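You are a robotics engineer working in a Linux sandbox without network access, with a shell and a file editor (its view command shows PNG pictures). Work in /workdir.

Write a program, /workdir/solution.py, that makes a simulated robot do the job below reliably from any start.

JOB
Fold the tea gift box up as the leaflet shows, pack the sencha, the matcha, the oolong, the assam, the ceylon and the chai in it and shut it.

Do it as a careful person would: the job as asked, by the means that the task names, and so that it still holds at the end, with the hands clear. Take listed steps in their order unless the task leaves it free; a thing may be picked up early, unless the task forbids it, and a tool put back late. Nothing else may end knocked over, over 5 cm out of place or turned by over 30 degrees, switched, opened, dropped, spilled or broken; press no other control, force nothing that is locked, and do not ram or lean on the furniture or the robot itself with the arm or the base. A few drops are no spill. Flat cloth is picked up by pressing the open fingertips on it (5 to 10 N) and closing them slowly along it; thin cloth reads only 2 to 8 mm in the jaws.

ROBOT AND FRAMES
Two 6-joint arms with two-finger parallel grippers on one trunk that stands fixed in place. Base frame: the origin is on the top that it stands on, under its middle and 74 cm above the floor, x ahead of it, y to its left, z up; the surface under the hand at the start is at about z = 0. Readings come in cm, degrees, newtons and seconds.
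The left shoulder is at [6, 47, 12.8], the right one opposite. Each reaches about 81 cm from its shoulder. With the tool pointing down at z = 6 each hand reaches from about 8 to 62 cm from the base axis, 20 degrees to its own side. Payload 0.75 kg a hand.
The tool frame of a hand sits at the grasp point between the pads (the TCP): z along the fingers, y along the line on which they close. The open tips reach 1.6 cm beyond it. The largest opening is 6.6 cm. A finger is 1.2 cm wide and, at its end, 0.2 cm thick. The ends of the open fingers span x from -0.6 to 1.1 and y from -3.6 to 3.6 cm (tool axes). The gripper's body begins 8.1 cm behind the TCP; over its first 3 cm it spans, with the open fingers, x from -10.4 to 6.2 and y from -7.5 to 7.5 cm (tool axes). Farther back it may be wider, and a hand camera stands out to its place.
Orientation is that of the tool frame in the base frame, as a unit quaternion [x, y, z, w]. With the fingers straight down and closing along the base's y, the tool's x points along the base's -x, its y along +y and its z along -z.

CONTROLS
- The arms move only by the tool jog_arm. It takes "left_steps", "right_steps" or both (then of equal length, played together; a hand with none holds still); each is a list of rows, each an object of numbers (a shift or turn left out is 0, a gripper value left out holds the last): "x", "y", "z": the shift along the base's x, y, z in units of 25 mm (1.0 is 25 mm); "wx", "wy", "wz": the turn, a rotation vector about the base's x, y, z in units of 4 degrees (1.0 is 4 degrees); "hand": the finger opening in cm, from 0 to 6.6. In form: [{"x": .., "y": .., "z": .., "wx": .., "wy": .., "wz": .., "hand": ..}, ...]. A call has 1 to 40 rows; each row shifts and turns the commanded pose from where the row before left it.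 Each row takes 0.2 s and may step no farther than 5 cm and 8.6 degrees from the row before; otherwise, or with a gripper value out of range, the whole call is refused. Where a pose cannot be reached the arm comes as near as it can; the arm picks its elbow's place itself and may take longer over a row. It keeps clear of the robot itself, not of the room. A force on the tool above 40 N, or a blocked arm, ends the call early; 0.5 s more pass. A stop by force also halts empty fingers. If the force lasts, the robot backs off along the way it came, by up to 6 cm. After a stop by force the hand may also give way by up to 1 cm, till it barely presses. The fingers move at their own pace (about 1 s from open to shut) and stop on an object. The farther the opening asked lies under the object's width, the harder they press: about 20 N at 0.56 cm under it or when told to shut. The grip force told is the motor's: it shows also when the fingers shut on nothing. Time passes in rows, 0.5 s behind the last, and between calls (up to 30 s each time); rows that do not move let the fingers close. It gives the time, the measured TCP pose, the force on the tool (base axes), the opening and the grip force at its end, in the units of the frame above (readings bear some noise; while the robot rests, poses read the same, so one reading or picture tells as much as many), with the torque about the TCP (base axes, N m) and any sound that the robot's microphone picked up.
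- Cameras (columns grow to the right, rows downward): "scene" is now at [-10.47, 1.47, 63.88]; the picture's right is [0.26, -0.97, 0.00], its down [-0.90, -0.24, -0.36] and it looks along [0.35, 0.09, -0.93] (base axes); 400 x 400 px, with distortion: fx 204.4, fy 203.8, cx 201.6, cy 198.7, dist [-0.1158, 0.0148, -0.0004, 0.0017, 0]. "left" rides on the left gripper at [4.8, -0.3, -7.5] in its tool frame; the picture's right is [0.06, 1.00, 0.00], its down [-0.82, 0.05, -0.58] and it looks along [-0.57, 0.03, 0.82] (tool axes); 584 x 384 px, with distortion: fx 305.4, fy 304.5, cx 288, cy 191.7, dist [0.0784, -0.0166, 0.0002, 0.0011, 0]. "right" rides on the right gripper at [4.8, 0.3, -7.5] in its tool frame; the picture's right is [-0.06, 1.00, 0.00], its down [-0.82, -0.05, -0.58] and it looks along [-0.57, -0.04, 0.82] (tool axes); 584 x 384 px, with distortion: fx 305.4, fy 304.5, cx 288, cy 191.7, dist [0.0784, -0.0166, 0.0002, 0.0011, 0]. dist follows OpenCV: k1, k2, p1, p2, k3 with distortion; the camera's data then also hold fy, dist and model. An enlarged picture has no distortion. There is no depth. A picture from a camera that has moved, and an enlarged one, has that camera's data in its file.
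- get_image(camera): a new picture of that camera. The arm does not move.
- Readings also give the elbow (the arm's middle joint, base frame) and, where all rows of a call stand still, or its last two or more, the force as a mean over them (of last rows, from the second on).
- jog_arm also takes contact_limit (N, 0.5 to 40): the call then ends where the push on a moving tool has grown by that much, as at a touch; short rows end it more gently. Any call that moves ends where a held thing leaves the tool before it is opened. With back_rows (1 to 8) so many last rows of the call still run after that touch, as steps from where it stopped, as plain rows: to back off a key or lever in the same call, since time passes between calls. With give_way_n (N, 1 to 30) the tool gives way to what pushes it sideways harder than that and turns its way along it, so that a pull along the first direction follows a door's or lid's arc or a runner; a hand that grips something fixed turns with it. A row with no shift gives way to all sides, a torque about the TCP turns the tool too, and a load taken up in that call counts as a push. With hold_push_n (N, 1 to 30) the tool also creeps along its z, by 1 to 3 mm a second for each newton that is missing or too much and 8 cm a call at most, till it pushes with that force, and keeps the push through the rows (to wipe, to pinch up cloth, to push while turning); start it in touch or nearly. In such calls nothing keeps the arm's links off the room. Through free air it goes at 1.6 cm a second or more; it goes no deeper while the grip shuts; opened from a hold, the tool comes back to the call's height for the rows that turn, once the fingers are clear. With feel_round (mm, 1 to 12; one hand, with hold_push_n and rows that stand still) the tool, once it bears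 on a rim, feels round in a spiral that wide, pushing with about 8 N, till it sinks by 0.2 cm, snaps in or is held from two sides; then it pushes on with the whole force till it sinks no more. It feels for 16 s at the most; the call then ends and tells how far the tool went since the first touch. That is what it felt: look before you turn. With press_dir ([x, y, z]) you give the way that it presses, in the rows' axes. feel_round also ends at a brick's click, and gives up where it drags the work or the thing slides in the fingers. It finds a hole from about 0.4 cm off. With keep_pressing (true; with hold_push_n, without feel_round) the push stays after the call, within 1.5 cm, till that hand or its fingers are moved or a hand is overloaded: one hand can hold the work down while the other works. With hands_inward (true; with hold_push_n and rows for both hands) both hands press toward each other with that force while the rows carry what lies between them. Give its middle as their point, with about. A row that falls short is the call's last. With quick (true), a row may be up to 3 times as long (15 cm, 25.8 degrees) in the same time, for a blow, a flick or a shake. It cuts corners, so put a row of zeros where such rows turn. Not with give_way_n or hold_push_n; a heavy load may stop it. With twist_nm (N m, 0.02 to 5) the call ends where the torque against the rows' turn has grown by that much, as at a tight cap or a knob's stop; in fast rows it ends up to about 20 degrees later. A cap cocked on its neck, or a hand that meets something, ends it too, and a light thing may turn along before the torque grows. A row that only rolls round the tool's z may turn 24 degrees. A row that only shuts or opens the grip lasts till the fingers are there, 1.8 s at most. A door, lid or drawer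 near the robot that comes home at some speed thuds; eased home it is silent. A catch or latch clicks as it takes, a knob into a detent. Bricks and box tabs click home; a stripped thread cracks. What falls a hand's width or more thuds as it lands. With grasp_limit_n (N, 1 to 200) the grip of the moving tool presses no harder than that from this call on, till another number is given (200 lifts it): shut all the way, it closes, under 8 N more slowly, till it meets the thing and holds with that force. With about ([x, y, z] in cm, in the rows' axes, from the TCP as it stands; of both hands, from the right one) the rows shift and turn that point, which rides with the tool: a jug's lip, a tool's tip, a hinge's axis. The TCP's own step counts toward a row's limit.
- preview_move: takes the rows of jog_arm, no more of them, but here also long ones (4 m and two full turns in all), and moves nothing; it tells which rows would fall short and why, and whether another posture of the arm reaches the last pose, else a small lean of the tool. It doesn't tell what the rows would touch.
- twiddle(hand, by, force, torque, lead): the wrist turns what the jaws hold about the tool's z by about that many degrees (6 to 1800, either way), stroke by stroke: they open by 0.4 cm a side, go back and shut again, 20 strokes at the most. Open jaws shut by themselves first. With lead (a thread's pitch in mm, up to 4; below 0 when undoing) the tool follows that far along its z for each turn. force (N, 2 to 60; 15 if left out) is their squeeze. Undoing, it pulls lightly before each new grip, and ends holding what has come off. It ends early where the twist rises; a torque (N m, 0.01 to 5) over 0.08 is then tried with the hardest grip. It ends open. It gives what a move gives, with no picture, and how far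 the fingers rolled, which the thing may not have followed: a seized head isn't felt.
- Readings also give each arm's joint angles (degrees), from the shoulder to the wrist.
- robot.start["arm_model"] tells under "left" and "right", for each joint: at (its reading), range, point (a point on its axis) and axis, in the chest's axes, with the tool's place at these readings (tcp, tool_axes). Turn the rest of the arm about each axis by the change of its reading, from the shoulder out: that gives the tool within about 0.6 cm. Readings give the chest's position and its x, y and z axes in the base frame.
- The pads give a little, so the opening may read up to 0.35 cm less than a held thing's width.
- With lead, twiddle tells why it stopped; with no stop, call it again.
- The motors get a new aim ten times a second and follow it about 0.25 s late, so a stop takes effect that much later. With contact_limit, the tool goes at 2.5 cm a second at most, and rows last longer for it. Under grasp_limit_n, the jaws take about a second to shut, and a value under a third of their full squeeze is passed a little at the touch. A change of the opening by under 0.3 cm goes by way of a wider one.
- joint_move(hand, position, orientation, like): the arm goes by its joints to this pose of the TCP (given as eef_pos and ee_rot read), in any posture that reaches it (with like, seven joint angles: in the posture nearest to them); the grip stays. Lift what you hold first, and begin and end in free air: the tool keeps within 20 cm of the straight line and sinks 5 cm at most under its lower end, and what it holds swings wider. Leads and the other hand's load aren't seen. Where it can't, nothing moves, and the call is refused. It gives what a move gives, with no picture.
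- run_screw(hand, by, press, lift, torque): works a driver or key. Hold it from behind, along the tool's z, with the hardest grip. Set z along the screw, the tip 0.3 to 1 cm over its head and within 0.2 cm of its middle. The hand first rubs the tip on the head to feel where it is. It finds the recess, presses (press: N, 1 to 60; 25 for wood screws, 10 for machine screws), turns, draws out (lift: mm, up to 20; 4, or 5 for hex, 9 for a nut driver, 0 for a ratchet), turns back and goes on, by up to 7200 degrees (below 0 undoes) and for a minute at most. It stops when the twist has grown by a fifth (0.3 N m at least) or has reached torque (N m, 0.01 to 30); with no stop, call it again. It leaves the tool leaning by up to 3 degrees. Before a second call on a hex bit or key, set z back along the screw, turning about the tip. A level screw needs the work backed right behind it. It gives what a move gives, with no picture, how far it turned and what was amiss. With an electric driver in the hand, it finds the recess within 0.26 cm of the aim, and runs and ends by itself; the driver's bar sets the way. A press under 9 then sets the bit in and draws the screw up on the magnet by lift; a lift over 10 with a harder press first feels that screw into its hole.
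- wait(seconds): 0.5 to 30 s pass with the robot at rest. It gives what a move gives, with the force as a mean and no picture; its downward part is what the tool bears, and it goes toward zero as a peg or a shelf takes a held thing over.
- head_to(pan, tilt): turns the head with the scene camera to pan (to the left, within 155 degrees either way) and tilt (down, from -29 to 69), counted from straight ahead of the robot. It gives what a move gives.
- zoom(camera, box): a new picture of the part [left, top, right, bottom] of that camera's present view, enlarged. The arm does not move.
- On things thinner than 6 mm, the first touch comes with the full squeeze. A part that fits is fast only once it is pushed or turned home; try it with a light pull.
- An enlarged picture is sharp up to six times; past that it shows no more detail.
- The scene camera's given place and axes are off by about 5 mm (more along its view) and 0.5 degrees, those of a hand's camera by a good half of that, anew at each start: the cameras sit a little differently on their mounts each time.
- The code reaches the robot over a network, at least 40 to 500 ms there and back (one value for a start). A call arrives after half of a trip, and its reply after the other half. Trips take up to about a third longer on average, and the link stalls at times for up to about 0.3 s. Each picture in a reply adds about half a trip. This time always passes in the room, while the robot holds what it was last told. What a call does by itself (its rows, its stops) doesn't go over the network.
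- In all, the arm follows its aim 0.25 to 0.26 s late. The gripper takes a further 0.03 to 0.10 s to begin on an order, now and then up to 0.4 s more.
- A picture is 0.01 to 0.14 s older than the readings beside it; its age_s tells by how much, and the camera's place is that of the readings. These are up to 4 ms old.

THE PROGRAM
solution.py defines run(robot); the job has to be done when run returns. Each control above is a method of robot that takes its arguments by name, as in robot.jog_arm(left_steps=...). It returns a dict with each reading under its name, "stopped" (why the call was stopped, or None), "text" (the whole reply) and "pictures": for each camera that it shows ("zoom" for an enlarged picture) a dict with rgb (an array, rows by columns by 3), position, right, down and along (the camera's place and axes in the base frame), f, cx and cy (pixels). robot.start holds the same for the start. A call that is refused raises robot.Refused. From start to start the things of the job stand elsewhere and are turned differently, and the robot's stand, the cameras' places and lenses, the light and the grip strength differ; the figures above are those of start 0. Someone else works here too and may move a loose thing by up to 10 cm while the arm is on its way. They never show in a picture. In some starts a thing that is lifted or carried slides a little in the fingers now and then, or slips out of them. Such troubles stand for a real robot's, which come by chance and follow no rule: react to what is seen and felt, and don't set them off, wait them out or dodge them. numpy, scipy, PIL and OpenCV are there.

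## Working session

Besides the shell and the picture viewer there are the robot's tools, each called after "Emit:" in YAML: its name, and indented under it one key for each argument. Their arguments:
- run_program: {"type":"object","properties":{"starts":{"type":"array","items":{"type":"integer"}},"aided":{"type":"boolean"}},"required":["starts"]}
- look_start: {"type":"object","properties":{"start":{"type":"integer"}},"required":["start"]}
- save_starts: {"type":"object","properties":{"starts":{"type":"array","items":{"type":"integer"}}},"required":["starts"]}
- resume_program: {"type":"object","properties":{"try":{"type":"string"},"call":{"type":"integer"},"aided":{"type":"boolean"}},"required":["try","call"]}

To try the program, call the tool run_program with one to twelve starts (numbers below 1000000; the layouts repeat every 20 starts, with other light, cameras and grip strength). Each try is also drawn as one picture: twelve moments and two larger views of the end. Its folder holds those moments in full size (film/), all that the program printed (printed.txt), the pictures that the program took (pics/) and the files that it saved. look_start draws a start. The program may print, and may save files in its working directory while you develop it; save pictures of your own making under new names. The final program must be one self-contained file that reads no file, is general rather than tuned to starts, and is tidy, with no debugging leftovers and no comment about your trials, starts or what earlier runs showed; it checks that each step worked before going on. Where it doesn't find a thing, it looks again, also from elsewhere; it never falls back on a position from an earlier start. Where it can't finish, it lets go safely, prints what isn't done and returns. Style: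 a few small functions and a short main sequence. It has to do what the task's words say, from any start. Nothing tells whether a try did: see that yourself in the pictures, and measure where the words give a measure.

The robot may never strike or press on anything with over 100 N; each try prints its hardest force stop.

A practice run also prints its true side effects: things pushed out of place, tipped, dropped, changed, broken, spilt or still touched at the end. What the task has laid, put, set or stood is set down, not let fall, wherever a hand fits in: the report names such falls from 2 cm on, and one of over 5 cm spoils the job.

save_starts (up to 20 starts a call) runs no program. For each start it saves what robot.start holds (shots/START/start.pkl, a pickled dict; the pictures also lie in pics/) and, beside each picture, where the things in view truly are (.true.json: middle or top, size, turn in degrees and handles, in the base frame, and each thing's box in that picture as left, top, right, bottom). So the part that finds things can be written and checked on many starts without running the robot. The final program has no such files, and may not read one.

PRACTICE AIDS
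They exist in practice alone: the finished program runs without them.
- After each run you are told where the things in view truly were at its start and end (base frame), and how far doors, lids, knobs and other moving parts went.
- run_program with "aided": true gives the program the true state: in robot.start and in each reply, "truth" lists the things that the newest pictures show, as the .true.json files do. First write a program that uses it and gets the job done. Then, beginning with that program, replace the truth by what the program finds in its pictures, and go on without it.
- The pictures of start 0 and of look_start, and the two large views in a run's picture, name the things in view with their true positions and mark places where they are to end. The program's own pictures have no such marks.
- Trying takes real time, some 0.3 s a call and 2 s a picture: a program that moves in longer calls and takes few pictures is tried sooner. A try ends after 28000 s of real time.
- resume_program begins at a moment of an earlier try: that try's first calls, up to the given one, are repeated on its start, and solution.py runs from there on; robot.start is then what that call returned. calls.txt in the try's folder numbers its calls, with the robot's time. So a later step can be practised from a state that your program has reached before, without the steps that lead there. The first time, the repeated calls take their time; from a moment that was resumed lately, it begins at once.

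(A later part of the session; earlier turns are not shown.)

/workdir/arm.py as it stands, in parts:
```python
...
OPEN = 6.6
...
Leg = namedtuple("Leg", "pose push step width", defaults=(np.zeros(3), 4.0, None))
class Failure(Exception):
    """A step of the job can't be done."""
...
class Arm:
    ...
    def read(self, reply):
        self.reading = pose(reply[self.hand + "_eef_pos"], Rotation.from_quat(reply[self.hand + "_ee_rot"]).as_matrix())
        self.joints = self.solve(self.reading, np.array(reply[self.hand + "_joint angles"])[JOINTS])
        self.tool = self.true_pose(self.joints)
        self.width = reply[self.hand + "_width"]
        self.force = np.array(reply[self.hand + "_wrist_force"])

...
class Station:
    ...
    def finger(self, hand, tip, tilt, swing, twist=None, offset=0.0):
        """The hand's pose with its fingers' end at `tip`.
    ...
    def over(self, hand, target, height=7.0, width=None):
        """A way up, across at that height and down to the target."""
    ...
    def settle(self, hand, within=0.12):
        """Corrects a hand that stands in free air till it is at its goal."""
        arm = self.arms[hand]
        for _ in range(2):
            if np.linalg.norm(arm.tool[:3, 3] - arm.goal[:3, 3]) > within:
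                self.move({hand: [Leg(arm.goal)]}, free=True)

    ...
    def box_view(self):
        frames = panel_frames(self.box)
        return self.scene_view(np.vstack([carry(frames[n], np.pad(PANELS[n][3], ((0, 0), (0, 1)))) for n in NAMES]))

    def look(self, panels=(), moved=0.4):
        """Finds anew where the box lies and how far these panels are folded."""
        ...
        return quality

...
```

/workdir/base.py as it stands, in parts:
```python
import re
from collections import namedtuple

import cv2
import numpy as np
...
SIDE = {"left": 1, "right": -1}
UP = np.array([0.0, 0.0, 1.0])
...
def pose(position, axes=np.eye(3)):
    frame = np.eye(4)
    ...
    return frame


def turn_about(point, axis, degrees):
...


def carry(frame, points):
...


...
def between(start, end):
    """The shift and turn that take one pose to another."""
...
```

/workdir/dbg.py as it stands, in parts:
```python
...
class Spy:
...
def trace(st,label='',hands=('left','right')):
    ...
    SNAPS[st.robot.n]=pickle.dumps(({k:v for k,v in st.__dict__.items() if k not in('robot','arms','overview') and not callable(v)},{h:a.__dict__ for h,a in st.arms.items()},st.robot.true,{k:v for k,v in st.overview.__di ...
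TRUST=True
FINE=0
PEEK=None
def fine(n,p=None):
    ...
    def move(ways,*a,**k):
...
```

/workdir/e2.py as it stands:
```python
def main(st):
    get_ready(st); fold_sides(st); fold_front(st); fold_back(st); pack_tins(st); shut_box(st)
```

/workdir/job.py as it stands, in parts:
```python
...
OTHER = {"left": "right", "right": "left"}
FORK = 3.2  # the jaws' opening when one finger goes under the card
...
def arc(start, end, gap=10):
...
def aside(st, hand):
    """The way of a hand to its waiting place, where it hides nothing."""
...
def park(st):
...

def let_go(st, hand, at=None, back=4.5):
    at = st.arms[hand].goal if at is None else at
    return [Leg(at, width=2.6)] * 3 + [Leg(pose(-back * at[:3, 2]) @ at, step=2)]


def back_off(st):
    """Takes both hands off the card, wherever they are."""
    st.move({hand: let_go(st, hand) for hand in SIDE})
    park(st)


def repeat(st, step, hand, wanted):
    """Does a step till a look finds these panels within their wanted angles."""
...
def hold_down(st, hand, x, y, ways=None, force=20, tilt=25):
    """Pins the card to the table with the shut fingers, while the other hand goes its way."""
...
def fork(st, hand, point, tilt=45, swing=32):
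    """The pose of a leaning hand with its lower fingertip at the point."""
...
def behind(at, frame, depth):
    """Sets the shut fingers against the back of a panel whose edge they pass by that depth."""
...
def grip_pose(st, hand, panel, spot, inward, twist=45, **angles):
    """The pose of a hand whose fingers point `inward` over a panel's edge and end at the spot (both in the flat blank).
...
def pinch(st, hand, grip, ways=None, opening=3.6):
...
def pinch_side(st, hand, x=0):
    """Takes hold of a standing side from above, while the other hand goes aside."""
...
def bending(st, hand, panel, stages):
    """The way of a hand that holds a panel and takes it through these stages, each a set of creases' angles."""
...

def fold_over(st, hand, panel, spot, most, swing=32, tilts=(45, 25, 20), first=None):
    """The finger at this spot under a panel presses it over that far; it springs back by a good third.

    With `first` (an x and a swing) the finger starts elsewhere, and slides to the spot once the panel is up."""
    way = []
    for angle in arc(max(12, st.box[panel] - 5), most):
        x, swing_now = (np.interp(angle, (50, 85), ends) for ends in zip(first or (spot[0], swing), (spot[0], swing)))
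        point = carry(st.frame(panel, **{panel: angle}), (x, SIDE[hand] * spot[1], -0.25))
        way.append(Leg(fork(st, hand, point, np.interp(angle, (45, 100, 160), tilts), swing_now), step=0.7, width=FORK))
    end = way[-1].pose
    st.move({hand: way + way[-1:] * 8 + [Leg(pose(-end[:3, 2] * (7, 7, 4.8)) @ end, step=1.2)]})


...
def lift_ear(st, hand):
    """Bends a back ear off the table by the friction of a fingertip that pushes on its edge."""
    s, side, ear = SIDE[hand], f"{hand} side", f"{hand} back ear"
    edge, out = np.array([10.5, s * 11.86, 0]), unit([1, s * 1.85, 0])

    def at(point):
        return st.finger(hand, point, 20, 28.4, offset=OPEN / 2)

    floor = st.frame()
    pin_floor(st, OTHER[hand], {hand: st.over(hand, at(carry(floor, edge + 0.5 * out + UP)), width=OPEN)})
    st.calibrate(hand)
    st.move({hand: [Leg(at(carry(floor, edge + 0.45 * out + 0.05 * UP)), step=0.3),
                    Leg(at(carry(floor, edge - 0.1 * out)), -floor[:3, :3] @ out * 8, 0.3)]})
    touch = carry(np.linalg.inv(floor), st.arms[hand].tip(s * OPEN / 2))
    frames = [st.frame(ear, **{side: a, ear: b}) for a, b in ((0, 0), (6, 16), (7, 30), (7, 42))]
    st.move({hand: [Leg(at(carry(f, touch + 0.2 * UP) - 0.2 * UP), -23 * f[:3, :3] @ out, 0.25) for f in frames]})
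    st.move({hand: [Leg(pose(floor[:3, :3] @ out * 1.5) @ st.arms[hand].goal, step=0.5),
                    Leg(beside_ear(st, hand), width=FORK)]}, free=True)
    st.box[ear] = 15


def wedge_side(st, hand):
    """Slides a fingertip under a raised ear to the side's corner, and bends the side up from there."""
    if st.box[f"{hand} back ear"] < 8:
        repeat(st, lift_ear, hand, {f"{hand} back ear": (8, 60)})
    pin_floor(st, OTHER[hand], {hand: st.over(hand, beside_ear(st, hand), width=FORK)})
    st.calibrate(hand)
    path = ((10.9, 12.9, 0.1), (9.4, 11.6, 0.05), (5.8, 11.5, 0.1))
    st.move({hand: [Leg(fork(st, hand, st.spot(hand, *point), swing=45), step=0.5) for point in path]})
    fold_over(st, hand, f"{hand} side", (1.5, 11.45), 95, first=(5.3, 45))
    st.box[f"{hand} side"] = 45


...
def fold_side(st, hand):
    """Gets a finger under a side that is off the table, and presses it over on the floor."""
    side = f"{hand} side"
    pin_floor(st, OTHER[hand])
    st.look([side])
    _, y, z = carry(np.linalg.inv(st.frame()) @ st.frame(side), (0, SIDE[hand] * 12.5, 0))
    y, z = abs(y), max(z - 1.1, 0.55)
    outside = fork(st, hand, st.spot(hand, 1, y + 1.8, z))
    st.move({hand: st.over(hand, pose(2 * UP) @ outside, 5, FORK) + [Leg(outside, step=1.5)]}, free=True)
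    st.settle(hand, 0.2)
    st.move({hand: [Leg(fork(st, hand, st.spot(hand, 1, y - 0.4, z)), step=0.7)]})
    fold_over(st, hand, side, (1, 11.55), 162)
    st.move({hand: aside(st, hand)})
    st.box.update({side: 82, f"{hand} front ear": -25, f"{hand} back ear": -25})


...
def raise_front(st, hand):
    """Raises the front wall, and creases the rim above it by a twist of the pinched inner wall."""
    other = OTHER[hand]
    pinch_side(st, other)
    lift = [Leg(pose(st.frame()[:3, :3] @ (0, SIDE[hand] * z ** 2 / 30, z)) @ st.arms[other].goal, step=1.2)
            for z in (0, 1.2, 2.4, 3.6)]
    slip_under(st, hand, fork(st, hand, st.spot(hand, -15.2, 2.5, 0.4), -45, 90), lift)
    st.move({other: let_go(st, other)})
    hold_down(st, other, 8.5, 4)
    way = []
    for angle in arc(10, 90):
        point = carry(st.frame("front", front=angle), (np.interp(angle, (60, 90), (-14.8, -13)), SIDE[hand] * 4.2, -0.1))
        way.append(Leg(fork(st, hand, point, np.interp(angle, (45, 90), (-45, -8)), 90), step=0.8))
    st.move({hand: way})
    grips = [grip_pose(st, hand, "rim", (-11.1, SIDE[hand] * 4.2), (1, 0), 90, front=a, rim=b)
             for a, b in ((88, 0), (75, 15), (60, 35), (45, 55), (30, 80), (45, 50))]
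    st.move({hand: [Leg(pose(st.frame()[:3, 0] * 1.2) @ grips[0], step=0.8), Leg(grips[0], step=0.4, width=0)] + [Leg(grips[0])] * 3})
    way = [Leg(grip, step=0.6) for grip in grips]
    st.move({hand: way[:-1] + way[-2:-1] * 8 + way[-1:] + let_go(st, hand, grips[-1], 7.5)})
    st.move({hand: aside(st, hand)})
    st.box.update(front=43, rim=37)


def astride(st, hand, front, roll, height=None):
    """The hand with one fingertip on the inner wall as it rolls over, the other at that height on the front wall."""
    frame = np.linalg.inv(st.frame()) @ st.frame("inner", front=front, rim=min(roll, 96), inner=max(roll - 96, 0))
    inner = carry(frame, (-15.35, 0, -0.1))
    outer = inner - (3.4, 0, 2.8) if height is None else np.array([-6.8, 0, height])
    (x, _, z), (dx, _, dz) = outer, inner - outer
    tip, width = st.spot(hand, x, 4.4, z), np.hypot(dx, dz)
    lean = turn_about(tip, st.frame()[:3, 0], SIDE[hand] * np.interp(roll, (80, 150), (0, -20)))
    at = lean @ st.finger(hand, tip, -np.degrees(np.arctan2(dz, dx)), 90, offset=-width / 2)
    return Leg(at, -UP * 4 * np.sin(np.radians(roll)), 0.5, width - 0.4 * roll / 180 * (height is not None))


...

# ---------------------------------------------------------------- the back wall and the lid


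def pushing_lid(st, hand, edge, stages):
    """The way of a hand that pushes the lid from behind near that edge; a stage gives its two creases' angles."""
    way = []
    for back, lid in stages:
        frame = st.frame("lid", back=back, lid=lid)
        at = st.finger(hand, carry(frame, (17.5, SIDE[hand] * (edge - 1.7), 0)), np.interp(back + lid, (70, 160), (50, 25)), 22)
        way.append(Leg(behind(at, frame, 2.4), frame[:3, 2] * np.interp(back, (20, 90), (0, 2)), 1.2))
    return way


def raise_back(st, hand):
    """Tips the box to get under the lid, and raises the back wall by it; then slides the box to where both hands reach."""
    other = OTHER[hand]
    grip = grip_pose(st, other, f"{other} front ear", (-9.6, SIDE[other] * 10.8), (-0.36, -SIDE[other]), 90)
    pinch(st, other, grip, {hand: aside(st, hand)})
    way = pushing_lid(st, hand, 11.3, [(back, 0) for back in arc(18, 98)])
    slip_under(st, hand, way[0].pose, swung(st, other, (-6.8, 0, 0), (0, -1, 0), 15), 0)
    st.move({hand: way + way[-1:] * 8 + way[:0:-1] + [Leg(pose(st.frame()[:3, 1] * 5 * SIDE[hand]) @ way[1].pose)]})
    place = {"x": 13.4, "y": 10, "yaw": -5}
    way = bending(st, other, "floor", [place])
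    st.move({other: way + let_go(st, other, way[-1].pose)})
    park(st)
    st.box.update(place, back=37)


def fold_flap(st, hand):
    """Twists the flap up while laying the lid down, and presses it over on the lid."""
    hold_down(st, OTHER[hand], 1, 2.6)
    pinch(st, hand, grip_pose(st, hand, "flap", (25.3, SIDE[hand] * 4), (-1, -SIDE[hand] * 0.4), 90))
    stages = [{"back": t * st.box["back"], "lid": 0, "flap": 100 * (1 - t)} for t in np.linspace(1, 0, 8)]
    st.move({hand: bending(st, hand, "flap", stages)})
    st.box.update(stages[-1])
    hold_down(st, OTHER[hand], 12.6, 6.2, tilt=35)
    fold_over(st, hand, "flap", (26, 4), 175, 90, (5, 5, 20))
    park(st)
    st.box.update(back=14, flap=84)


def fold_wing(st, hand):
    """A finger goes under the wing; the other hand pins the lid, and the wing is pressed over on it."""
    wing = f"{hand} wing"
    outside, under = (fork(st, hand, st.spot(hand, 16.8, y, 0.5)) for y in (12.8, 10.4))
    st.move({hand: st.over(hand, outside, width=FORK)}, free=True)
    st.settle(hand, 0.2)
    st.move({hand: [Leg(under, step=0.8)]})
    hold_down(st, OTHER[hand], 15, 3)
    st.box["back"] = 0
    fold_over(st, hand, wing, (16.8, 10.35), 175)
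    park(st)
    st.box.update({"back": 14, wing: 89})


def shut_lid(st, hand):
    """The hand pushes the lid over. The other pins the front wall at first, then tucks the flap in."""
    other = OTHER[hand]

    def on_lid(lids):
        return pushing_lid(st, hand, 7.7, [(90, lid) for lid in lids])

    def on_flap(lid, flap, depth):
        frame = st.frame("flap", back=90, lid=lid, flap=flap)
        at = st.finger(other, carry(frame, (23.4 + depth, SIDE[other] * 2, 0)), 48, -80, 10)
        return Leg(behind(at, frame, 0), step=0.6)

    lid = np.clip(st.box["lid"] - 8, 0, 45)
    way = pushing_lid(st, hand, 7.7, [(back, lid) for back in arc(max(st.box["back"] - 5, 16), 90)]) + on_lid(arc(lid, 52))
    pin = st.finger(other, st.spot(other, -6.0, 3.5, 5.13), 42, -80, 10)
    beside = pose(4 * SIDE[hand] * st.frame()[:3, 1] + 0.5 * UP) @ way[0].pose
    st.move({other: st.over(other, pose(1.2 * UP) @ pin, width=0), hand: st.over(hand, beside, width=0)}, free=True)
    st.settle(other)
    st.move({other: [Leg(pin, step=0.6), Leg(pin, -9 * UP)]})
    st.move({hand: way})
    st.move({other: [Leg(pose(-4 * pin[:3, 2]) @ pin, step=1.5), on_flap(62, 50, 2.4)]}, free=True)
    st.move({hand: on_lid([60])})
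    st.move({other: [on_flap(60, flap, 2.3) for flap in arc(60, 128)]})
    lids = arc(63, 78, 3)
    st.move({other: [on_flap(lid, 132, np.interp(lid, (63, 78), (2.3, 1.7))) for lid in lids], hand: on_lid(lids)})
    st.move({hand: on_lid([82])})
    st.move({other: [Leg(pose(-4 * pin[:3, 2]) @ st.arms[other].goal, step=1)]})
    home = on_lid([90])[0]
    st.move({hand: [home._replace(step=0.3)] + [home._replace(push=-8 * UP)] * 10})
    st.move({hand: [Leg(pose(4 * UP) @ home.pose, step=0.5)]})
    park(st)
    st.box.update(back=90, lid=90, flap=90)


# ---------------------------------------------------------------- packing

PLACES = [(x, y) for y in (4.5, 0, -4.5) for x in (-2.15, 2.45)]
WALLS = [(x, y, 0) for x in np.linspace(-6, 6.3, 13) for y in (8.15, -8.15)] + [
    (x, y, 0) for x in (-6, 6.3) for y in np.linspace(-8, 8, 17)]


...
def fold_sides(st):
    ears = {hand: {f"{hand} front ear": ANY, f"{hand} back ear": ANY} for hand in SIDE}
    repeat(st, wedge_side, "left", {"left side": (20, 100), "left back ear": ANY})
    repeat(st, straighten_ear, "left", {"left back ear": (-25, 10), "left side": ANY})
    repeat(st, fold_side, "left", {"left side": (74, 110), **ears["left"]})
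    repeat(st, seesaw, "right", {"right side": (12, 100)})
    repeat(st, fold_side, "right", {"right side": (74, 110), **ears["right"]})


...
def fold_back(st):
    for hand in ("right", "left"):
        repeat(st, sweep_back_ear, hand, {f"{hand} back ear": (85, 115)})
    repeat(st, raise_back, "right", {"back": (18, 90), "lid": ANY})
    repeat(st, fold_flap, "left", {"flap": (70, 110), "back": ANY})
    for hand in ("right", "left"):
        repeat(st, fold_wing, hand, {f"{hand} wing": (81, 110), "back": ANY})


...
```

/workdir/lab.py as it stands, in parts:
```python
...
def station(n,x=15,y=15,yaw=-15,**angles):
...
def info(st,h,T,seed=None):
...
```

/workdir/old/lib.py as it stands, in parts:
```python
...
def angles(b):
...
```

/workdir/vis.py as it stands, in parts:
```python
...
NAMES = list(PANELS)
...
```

View /workdir/runs/060_start11/film.png

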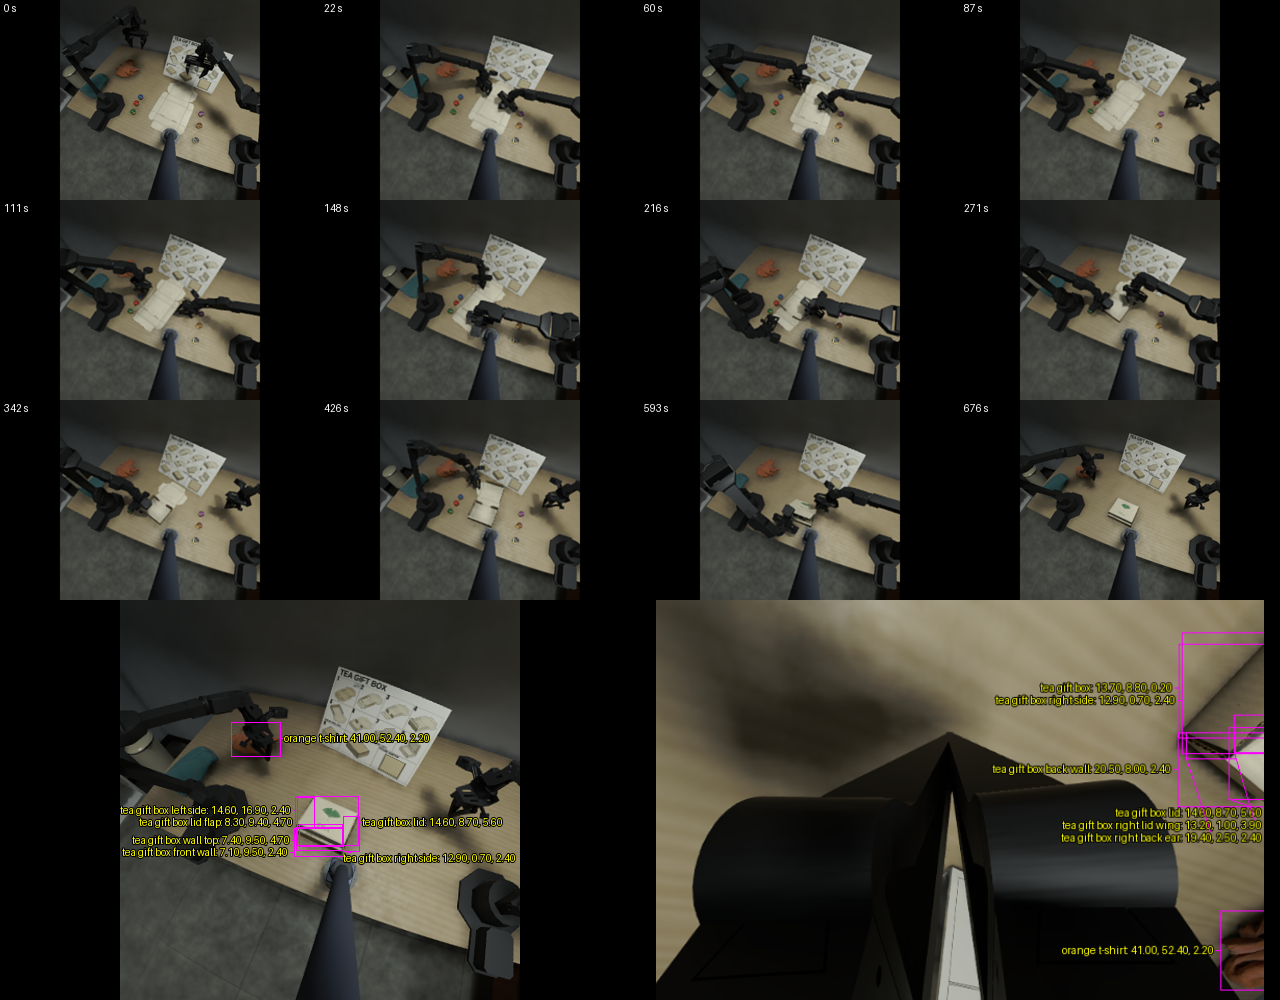

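```bash
cd /workdir; mkdir -p old/v060b; cp *.py old/v060b/; python3 - <<'E'
import re
s=open('job.py').read()
def rep(a,b,n=1):
    global s
    assert s.count(a)>=1,a
    assert n==0 or s.count(a)==n,(a,s.count(a))
    s=s.replace(a,b)
rep('''def let_go(st, hand, at=None, back=4.5):
    at = st.arms[hand].goal if at is None else at
    return [Leg(at, width=2.6)] * 3 + [Leg(pose(-back * at[:3, 2]) @ at, step=2)]


def back_off(st):
    """Takes both hands off the card, wherever they are."""
    st.move({hand: let_go(st, hand) for hand in SIDE})
    park(st)
''','''def let_go(st, hand, at=None, back=4.5, opening=2.6):
    at = st.arms[hand].goal if at is None else at
    return [Leg(at, width=opening)] * 3 + [Leg(pose(-back * at[:3, 2]) @ at, step=2)]


def back_off(st, first):
    """Takes the hands off the card, one after the other, wherever they are."""
    for hand in (first, OTHER[first]):
        with suppress(Failure):
            st.move({hand: let_go(st, hand, back=7.5, opening=np.clip(st.arms[hand].width + 2, FORK, OPEN))})
    park(st)
''')
rep("            back_off(st)\n","            back_off(st, hand)\n")
rep('''def fold_over(st, hand, panel, spot, most, swing=32, tilts=(45, 25, 20), first=None):
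    """The finger at this spot under a panel presses it over that far; it springs back by a good third.

    With `first` (an x and a swing) the finger starts elsewhere, and slides to the spot once the panel is up."""
    way = []
    for angle in arc(max(12, st.box[panel] - 5), most):
        x, swing_now = (np.interp(angle, (50, 85), ends) for ends in zip(first or (spot[0], swing), (spot[0], swing)))
        point = carry(st.frame(panel, **{panel: angle}), (x, SIDE[hand] * spot[1], -0.25))
        way.append(Leg(fork(st, hand, point, np.interp(angle, (45, 100, 160), tilts), swing_now), step=0.7, width=FORK))
    end = way[-1].pose
    st.move({hand: way + way[-1:] * 8 + [Leg(pose(-end[:3, 2] * (7, 7, 4.8)) @ end, step=1.2)]})
''','''def fold_over(st, hand, panel, spot, most, force=0, first=None):
    """The finger at this spot under a panel presses it over that far and holds it; it springs back by a good third.

    With `first` (an x and a swing) the finger starts elsewhere, and slides to the spot once the panel is up."""
    way, last = [], (spot[0], 32)
    for angle in arc(max(12, st.box[panel] - 5), most):
        x, swing = (np.interp(angle, (50, 85), ends) for ends in zip(first or last, last))
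        frame = st.frame(panel, **{panel: angle})
        at = fork(st, hand, carry(frame, (x, SIDE[hand] * spot[1], -0.25)), np.interp(angle, (45, 100, 160), (45, 25, 20)), swing)
        way.append(Leg(at, step=0.7, width=FORK))
    st.move({hand: way + [Leg(at, force * frame[:3, 2])] * (14 if force else 8)})
    if PEEKS: st.box_view(); trace(st, 'held', [hand])
    st.move({hand: [Leg(pose(-at[:3, 2] * (7, 7, 4.8)) @ at, step=1.2)]})
''')
rep('''    st.move({hand: [Leg(at(carry(f, touch + 0.2 * UP) - 0.2 * UP), -23 * f[:3, :3] @ out, 0.25) for f in frames]})
''','''    force = 23 if st.box[ear] < 3 else 12
    st.move({hand: [Leg(at(carry(f, touch + 0.2 * UP) - 0.2 * UP), -force * f[:3, :3] @ out, 0.25) for f in frames]})
''')
rep('''    if st.box[f"{hand} back ear"] < 8:
        repeat(st, lift_ear, hand, {f"{hand} back ear": (8, 60)})''','''    if st.box[f"{hand} back ear"] < 6:
        repeat(st, lift_ear, hand, {f"{hand} back ear": (6, 60)})''')
rep("fold_over(st, hand, side, (1, 11.55), 162)","fold_over(st, hand, side, (1, 11.55), 151, 6)")
rep('''    grips = [grip_pose(st, hand, "rim", (-11.1, SIDE[hand] * 4.2), (1, 0), 90, front=a, rim=b)
             for a, b in ((88, 0), (75, 15), (60, 35), (45, 55), (30, 80), (45, 50))]
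''','''    grips = [pose(slack * UP) @ grip_pose(st, hand, "rim", (-11.25, SIDE[hand] * 4.2), (1, 0), 90, front=a, rim=b)
             for a, b, slack in ((88, 0, 0), (92, 28, 0.1), (75, 40, 0.3), (55, 56, 0.3), (30, 82, 0.3), (45, 50, 0.3))]
''')
a=s.index('def astride'); b=s.index('# ---------------------------------------------------------------- the back wall')
s=s[:a]+'''def across_wall(st, hand, x, z, tilt, lean=20, offset=0.0):
    """The pose of a hand whose jaws lie across the front wall; it leans along the wall toward its own side."""
    tip = st.spot(hand, x, 4.4, z)
    return turn_about(tip, st.frame()[:3, 0], -SIDE[hand] * lean) @ st.finger(hand, tip, tilt, 90, offset=offset)


def astride(st, hand, front, roll, height=None):
    """The hand with one fingertip on the inner wall as it rolls over, the other at that height on the front wall."""
    frame = np.linalg.inv(st.frame()) @ st.frame("inner", front=front, rim=min(roll, 96), inner=max(roll - 96, 0))
    inner = carry(frame, (-15.35, 0, -0.1))
    outer = inner - (3.4, 0, 2.8) if height is None else np.array([-6.8, 0, height])
    (x, _, z), (dx, _, dz) = outer, inner - outer
    width = np.hypot(dx, dz)
    at = across_wall(st, hand, x, z, -np.degrees(np.arctan2(dz, dx)), np.interp(roll, (80, 150), (0, 20)), -width / 2)
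    return Leg(at, -UP * 4 * np.sin(np.radians(roll)), 0.5, width - 0.4 * roll / 180 * (height is not None))


def roll_front(st, hand):
    """One finger rolls the inner wall over the ears while the other backs the front wall; then the jaws close on both."""
    arm, other = st.arms[hand], OTHER[hand]
    st.clicks = 0
    pinch_side(st, other, 3.5)
    st.move({other: bending(st, other, f"{other} side", [{f"{other} side": 90}])})
    st.box[f"{other} side"] = 90
    st.look(["front", "rim"])
    front, roll = st.box["front"], st.box["rim"] + st.box["inner"]
    start = astride(st, hand, front - 10, roll - 15)
    stages = [(front, roll), (65, max(roll, 48)), (85, max(roll, 55))]
    stages += [(90, *stage) for stage in ((75, 4.0), (90, 3.7), (105, 3.3), (120, 2.8), (135, 2.3), (150, 1.9)) if stage[0] > roll]
    st.move({hand: st.over(hand, start.pose, 9, start.width) + [astride(st, hand, *stage) for stage in stages]})
    for rock in (7, 12, 16):
        z = carry(np.linalg.inv(st.frame()), arm.tip())[2] + 0.1
        way = [Leg(across_wall(st, hand, x, z, tilt), step=0.3, width=0)
               for x, tilt in ((-5.8, 10), (-6.1, 2), (-6.3, -rock), (-6.3, -rock), (-6.3, 0))]
        st.move({hand: way + way[-1:] * 2})  # rocking lifts the tabs over the floor
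        if arm.width < 1.15:
            return lock_front(st, hand)
        st.move({hand: [Leg(arm.goal, width=2.8)] * 2 + [astride(st, hand, 90, 150, 2.0)]})
    raise Failure("the inner wall doesn't come down")


def lock_front(st, hand):
    """The other hand presses on the rim while this one loosens and renews its grip, till the tabs click home."""
    shut, other = st.arms[hand].goal, OTHER[hand]
    st.box.update({name: 90 for name in NAMES if name in ("front", "rim", "inner") or name.endswith(("side", "front ear"))})
    st.move({other: let_go(st, other)})
    st.move({other: aside(st, other)})
    for force in (16, 20, 24):
        if st.clicks < 2:
            st.look(moved=0.5)
            press = st.finger(other, st.spot(hand, -6.2, -4.5, 4.7), 35, 38)
            st.move({other: st.over(other, pose(1.8 * UP) @ press, 8, 0)}, free=True)
            st.settle(other)
            st.move({other: [Leg(press, -force * UP, 0.5)]})
            st.move({hand: [Leg(shut, width=1.3)] * 4 + [Leg(shut, width=0)] * 4})
            st.move({other: [Leg(pose(4 * UP) @ press)]})
            st.move({other: aside(st, other)})
    if not st.clicks:
        raise Failure("the tabs don't click home")
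    st.move({hand: let_go(st, hand)})
    st.move({hand: aside(st, hand)})


'''+s[b:]
rep('''def pushing_lid(st, hand, edge, stages):
    """The way of a hand that pushes the lid from behind near that edge; a stage gives its two creases' angles."""''','''def pushing_lid(st, hand, spot, stages):
    """The way of a hand that pushes the lid from behind at that spot; a stage gives its two creases' angles."""''')
rep("carry(frame, (17.5, SIDE[hand] * (edge - 1.7), 0))","carry(frame, (spot[0], SIDE[hand] * spot[1], 0))")
rep("pushing_lid(st, hand, 11.3, ","pushing_lid(st, hand, (17.5, 9.6), ")
a=s.index('def fold_flap'); b=s.index('def fold_wing')
s=s[:a]+'''def fold_flap(st, hand):
    """Twists the flap over while laying the lid down. It is left short of the square, so that it wedges the lid shut."""
    hold_down(st, OTHER[hand], 1, 2.6)
    pinch(st, hand, grip_pose(st, hand, "flap", (25.3, SIDE[hand] * 4), (-1, -SIDE[hand] * 0.4), 90))
    stages = [{"back": t * st.box["back"], "lid": 0, "flap": 110 - t * (110 - st.box["flap"])} for t in np.linspace(1, 0, 9)]
    stages += [{"back": 0, "lid": 0, "flap": 138}] * 12 + [{"back": 12, "lid": 0, "flap": 78}]
    way = bending(st, hand, "flap", stages)
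    st.move({hand: way[:-1]})
    if PEEKS: st.box_view(); trace(st, 'held', [hand])
    st.move({hand: way[-1:] + let_go(st, hand, way[-1].pose)})
    park(st)
    st.box.update(back=14, flap=73)


'''+s[b:]
rep("fold_over(st, hand, wing, (16.8, 10.35), 175)","fold_over(st, hand, wing, (16.8, 10.35), 174, 5)")
a=s.index('def shut_lid'); b=s.index('# ---------------------------------------------------------------- packing')
s=s[:a]+'''def shut_lid(st, hand):
    """The hand pushes the lid over. The other pins the front wall at first, then tucks the flap in."""
    arm, other, spot = st.arms[hand], OTHER[hand], (19, 6)

    def on_lid(lids):
        return pushing_lid(st, hand, spot, [(90, lid) for lid in lids])

    def on_flap(lid, flap, depth):
        frame = st.frame("flap", back=90, lid=lid, flap=flap)
        at = st.finger(other, carry(frame, (23.4 + depth, SIDE[other] * 2.5, 0)), 48, -80, 10)
        return Leg(behind(at, frame, 0), step=0.6)

    def check_free():
        if np.linalg.norm(between(arm.goal, arm.tool)[:3]) > 1.6:
            raise Failure("the lid catches on a wall")

    lid = np.clip(st.box["lid"] - 8, 0, 45)
    way = pushing_lid(st, hand, spot, [(back, lid) for back in arc(max(st.box["back"] - 5, 16), 90)]) + on_lid(arc(lid, 58))
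    pin = st.finger(other, st.spot(other, -6.0, 3.5, 5.13), 42, -80, 10)
    beside = pose(4 * SIDE[hand] * st.frame()[:3, 1] + 0.5 * UP) @ way[0].pose
    st.move({other: st.over(other, pose(1.2 * UP) @ pin, width=0), hand: st.over(hand, beside, width=0)}, free=True)
    st.settle(other)
    st.move({other: [Leg(pin, step=0.6), Leg(pin, -9 * UP)]})
    st.move({hand: way})
    check_free()
    st.move({other: [Leg(pose(-6 * pin[:3, 2]) @ pin, step=1.5), on_flap(57, 25, 2.2)], hand: on_lid([60])}, free=True)
    st.settle(hand, 0.25)
    if PEEKS: st.box_view(); trace(st, 'before flap')
    st.move({other: [on_flap(58, flap, 2.0) for flap in arc(50, 128)]})
    if PEEKS: st.box_view(); trace(st, 'flap pushed')
    lids = arc(63, 78, 3)
    st.move({other: [on_flap(lid, 132, np.interp(lid, (63, 78), (2.2, 1.7))) for lid in lids], hand: on_lid(lids)})
    st.move({hand: on_lid([83])})
    st.move({other: [Leg(pose(-4 * pin[:3, 2]) @ st.arms[other].goal, step=1)]})
    check_free()
    home = on_lid([90])[0]
    st.move({hand: [home._replace(step=0.3)] + [home._replace(push=-6 * UP)] * 12})
    st.move({hand: [Leg(pose(4 * UP) @ home.pose, step=0.5)]})
    park(st)
    st.box.update(back=90, lid=90, flap=90)


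'''+s[b:]
rep('"left side": (74, 110)','"left side": (72, 110)'); rep('"right side": (74, 110)','"right side": (72, 110)')
rep('"flap": (70, 110)','"flap": (60, 84)'); rep('wing": (81, 110)','wing": (85, 110)')
open('job.py','w').write(s)
b=open('base.py').read().replace("from collections import namedtuple\n","from collections import namedtuple\nfrom contextlib import suppress\n"); open('base.py','w').write(b)
d=open('dbg.py').read().replace("TRUST=True\n","TRUST=True\nPEEKS=True\n"); open('dbg.py','w').write(d)
E
./mk.sh e2.py; python3 fake.py 15 4 2>&1 | cut -c1-170
```

```text
start 15
  straighten_ear:796 left jump -30.7;
  pinch:686<fold_front_ear:854 right pole 2.0;
  pinch:687<fold_front_ear:854 right pole 2.1;
  fold_front_ear:856 right pole 2.1;
  pinch:686<fold_flap:993 left limit 7.9; left leaflet 1.2;
  fold_flap:997 left q5 8.8; left jump -57.7; hands 1.9;
  fold_flap:999 left q5 9.6; left jump -51.6;
  fold_over:728<fold_wing:1013 hands 1.6;
  fold_over:728<fold_wing:1013 hands 1.6;
  set_tin_down:1130 right jump -23.6;
  park:621<survey:1069 right jump -25.9;
  shut_lid:1038 left jump -25.7;
  park:621<shut_lid:1056 left jump -22.5;
time 586 []
start 4
  pinch:686<fold_front_ear:854 right pole 2.1;
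  pinch:687<fold_front_ear:854 right pole 2.1;
  fold_front_ear:856 right pole 2.1;
  pinch:686<fold_flap:993 left limit 7.9;
  fold_flap:997 left q5 8.9; left jump -50.7; hands 1.9;
  fold_flap:999 left q5 9.6; left jump -51.5;
  fold_over:728<fold_wing:1013 hands 1.6;
  fold_over:728<fold_wing:1013 hands 1.6;
  pick_tin:1120 right pole 3.2;
  set_tin_down:1130 right jump -22.2;
  park:621<survey:1069 right jump -25.7;
  shut_lid:1038 left jump -25.7; right leaflet 0.5;
  shut_lid:1040 right leaflet 0.5;
  shut_lid:1041 right leaflet 0.4;
  park:621<shut_lid:1056 left jump -22.5;
time 587 []
```

```bash
cd /workdir; cat > /tmp/t.py <<'E'
from lab import *
for n in (15,4):
  st=station(n,13.4,10,-5,back=37)
  for h,y,skew in (('left',4,.4),('left',4,.15),('left',4,0),('left',4,-.15),('left',2,-.3),('right',4,.4),('right',4,0.1)):
    print(n,h,y,skew)
    for b,f in ((37,0),(18,55),(0,110),(0,125),(0,138)):
        T=grip_pose(st,h,'flap',(25.3,SIDE[h]*y),(-1,-SIDE[h]*skew),90)
        held=np.linalg.inv(st.frame('flap'))@T
        print('   ',b,f,info(st,h,st.frame('flap',back=b,flap=f)@held))
  break
E
PYTHONPATH=/workdir python3 /tmp/t.py
```

```text
Traceback (most recent call last):
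  File "/tmp/t.py", line 1, in <module>
    from lab import *
  File "/workdir/lab.py", line 3, in <module>
    import solution as S, fake as Fk
  File "/workdir/solution.py", line 5, in <module>
    import cv2
ModuleNotFoundError: No module named 'cv2'
```

```bash
cd /workdir; sed -i '1i import sys; sys.path.insert(0,"/workdir")' /tmp/t.py; python3 /tmp/t.py
```

```text
15 left 4 0.4
    37 0 q 32,43,60,45,110,-49 err 0.0 pole 36.8 leaf 2.5 tcp 36.5,12.2,12.3
    18 55 q 37,26,85,29,74,-64 err 0.0 pole 36.7 leaf 5.6 tcp 37.3,12.1,8.7
    0 110 q 48,15,116,9,21,-59 err 0.0 pole 30.6 leaf 5.3 tcp 35.9,12.3,3.4
    0 125 q 54,13,125,-78,9,26 err 0.0 pole 26.1 leaf 5.8 tcp 35.1,12.3,3.0
    0 138 q 59,16,131,-126,25,74 err 0.0 pole 22.7 leaf 6.1 tcp 34.5,12.4,2.5
15 left 4 0.15
    37 0 q 36,52,42,40,124,-44 err 0.0 pole 36.7 leaf 3.0 tcp 36.5,11.8,12.3
    18 55 q 41,31,74,17,84,-56 err 0.0 pole 36.6 leaf 6.2 tcp 37.2,11.8,8.7
    0 110 q 53,18,108,-16,35,-32 err 0.0 pole 29.7 leaf 5.4 tcp 35.9,11.9,3.4
    0 125 q 60,16,117,-54,28,7 err 0.0 pole 25.5 leaf 5.9 tcp 35.0,12.0,3.0
    0 138 q 65,19,123,-88,34,42 err 0.0 pole 22.1 leaf 6.2 tcp 34.5,12.0,2.5
15 left 4 0
    37 0 q 38,64,18,41,126,-36 err 7.9 pole 36.6 leaf 3.4 tcp 36.4,11.6,12.3
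    18 55 q 44,35,66,11,92,-52 err 0.0 pole 36.6 leaf 6.5 tcp 37.2,11.5,8.6
    0 110 q 56,21,102,-22,46,-25 err 0.0 pole 28.9 leaf 5.4 tcp 35.8,11.7,3.4
    0 125 q 63,20,111,-49,40,4 err 0.0 pole 24.4 leaf 5.9 tcp 35.0,11.7,3.0
    0 138 q 68,22,117,-74,44,31 err 0.0 pole 20.3 leaf 6.3 tcp 34.5,11.8,2.5
15 left 4 -0.15
    37 0 q 42,70,15,156,61,128 err 114.3 pole 36.6 leaf 4.1 tcp 36.3,11.4,12.3
    18 55 q 47,40,58,5,100,-49 err 0.0 pole 36.2 leaf 6.8 tcp 37.2,11.3,8.6
    0 110 q 59,26,95,-25,57,-21 err 0.0 pole 28.3 leaf 5.5 tcp 35.9,11.4,3.3
    0 125 q 65,24,104,-46,51,2 err 0.0 pole 23.3 leaf 6.0 tcp 35.1,11.5,2.9
    0 138 q 70,26,110,-65,53,25 err 0.0 pole 19.0 leaf 6.4 tcp 34.5,11.5,2.4
15 left 2 -0.3
    37 0 q 47,70,15,166,54,126 err 114.3 pole 35.8 leaf 4.9 tcp 36.1,9.2,12.2
    18 55 q 51,50,41,-0,113,-47 err 0.0 pole 35.0 leaf 7.4 tcp 37.0,9.1,8.5
    0 110 q 62,34,82,-27,70,-19 err 0.0 pole 27.3 leaf 5.9 tcp 35.7,9.2,3.2
    0 125 q 68,32,92,-43,64,0 err 0.0 pole 22.4 leaf 6.4 tcp 34.9,9.3,2.8
    0 138 q 72,33,97,-58,65,18 err 0.0 pole 18.1 leaf 6.7 tcp 34.4,9.3,2.3
15 right 4 0.4
    37 0 q 44,70,15,63,114,0 err 15.3 pole 34.2 leaf 6.3 tcp 35.8,3.8,12.3
    18 55 q 51,46,50,27,76,-36 err 0.0 pole 33.8 leaf 8.7 tcp 36.5,3.7,8.7
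    0 110 q 63,35,80,-15,38,-16 err 0.0 pole 26.6 leaf 7.1 tcp 35.2,3.9,3.4
    0 125 q 69,35,87,-47,34,11 err 0.0 pole 21.6 leaf 7.5 tcp 34.3,3.9,3.0
    0 138 q 73,37,90,-72,39,33 err 0.0 pole 17.0 leaf 7.9 tcp 33.8,4.0,2.5
15 right 4 0.1
    37 0 q 46,70,15,123,61,150 err 127.6 pole 34.3 leaf 5.2 tcp 35.8,4.3,12.3
    18 55 q 54,70,15,25,126,-11 err 24.9 pole 34.3 leaf 8.3 tcp 36.6,4.2,8.7
    0 110 q 66,46,59,-19,65,-14 err 0.0 pole 26.6 leaf 7.1 tcp 35.2,4.3,3.4
    0 125 q 72,44,67,-38,59,2 err 0.0 pole 21.7 leaf 7.6 tcp 34.4,4.4,3.0
    0 138 q 76,46,71,-55,60,16 err 0.0 pole 17.1 leaf 7.9 tcp 33.8,4.4,2.5
```

```bash
cd /workdir; python3 - <<'E'
s=open('job.py').read()
def rep(a,b,n=1):
    global s
    assert s.count(a)==n,(a,s.count(a))
    s=s.replace(a,b)
rep("def fold_over(st, hand, panel, spot, most, force=0, first=None):","def fold_over(st, hand, panel, spot, most, force=0, swing=32, tilts=(45, 25, 20), first=None):")
rep("(spot[0], 32)","(spot[0], swing)")
rep("np.interp(angle, (45, 100, 160), (45, 25, 20)), swing)","np.interp(angle, (45, 100, 160), tilts), swing)")
rep("* (14 if force else 8)","* 14")
a=s.index('def fold_flap'); b=s.index('def fold_wing')
s=s[:a]+'''def fold_flap(st, hand):
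    """Twists the flap up while laying the lid down, and presses it over. Left short of the square, it wedges the lid shut."""
    hold_down(st, OTHER[hand], 1, 2.6)
    pinch(st, hand, grip_pose(st, hand, "flap", (25.3, SIDE[hand] * 4), (-1, -SIDE[hand] * 0.4), 90))
    stages = [{"back": t * st.box["back"], "lid": 0, "flap": 100 * (1 - t)} for t in np.linspace(1, 0, 8)]
    st.move({hand: bending(st, hand, "flap", stages)})
    st.box.update(stages[-1])
    hold_down(st, OTHER[hand], 12.6, 6.2, tilt=35)
    fold_over(st, hand, "flap", (26, 4), 140, 0, 90, (5, 5, 20))
    park(st)
    st.box.update(back=14, flap=73)


'''+s[b:]
rep('''def pushing_lid(st, hand, spot, stages):
    """The way of a hand that pushes the lid from behind at that spot; a stage gives its two creases' angles."""''','''def pushing_lid(st, hand, edge, stages):
    """The way of a hand that pushes the lid from behind near that edge; a stage gives its two creases' angles."""''')
rep("        at = st.finger(hand, carry(frame, (spot[0], SIDE[hand] * spot[1], 0)), np.interp","        spot = carry(frame, (np.interp(lid, (0, 45), (17.5, 19.5)), SIDE[hand] * (edge - 1.7), 0))\n        at = st.finger(hand, spot, np.interp")
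rep("pushing_lid(st, hand, (17.5, 9.6), ","pushing_lid(st, hand, 11.3, ")
rep("pushing_lid(st, hand, spot, ","pushing_lid(st, hand, 7.7, ",2)
rep("arm, other, spot = st.arms[hand], OTHER[hand], (19, 6)","arm, other = st.arms[hand], OTHER[hand]")
open('job.py','w').write(s)
E
./mk.sh e2.py; python3 fake.py 4 2>&1 | cut -c1-170
```

```text
start 4
  pinch:686<fold_front_ear:854 right pole 2.1;
  pinch:687<fold_front_ear:854 right pole 2.1;
  fold_front_ear:856 right pole 2.1;
  pinch:686<fold_flap:994 left limit 7.9;
  fold_over:728<fold_flap:999 hands 1.9;
  fold_over:728<fold_wing:1013 hands 1.6;
  fold_over:728<fold_wing:1013 hands 1.6;
  pick_tin:1120 right pole 3.2;
  set_tin_down:1130 right jump -22.2;
  park:621<survey:1069 right jump -25.7;
  shut_lid:1038 left jump -25.7; right leaflet 1.4;
  shut_lid:1040 right leaflet 1.4;
  shut_lid:1041 right leaflet 1.3;
  park:621<shut_lid:1056 left jump -22.5;
time 593 []
```

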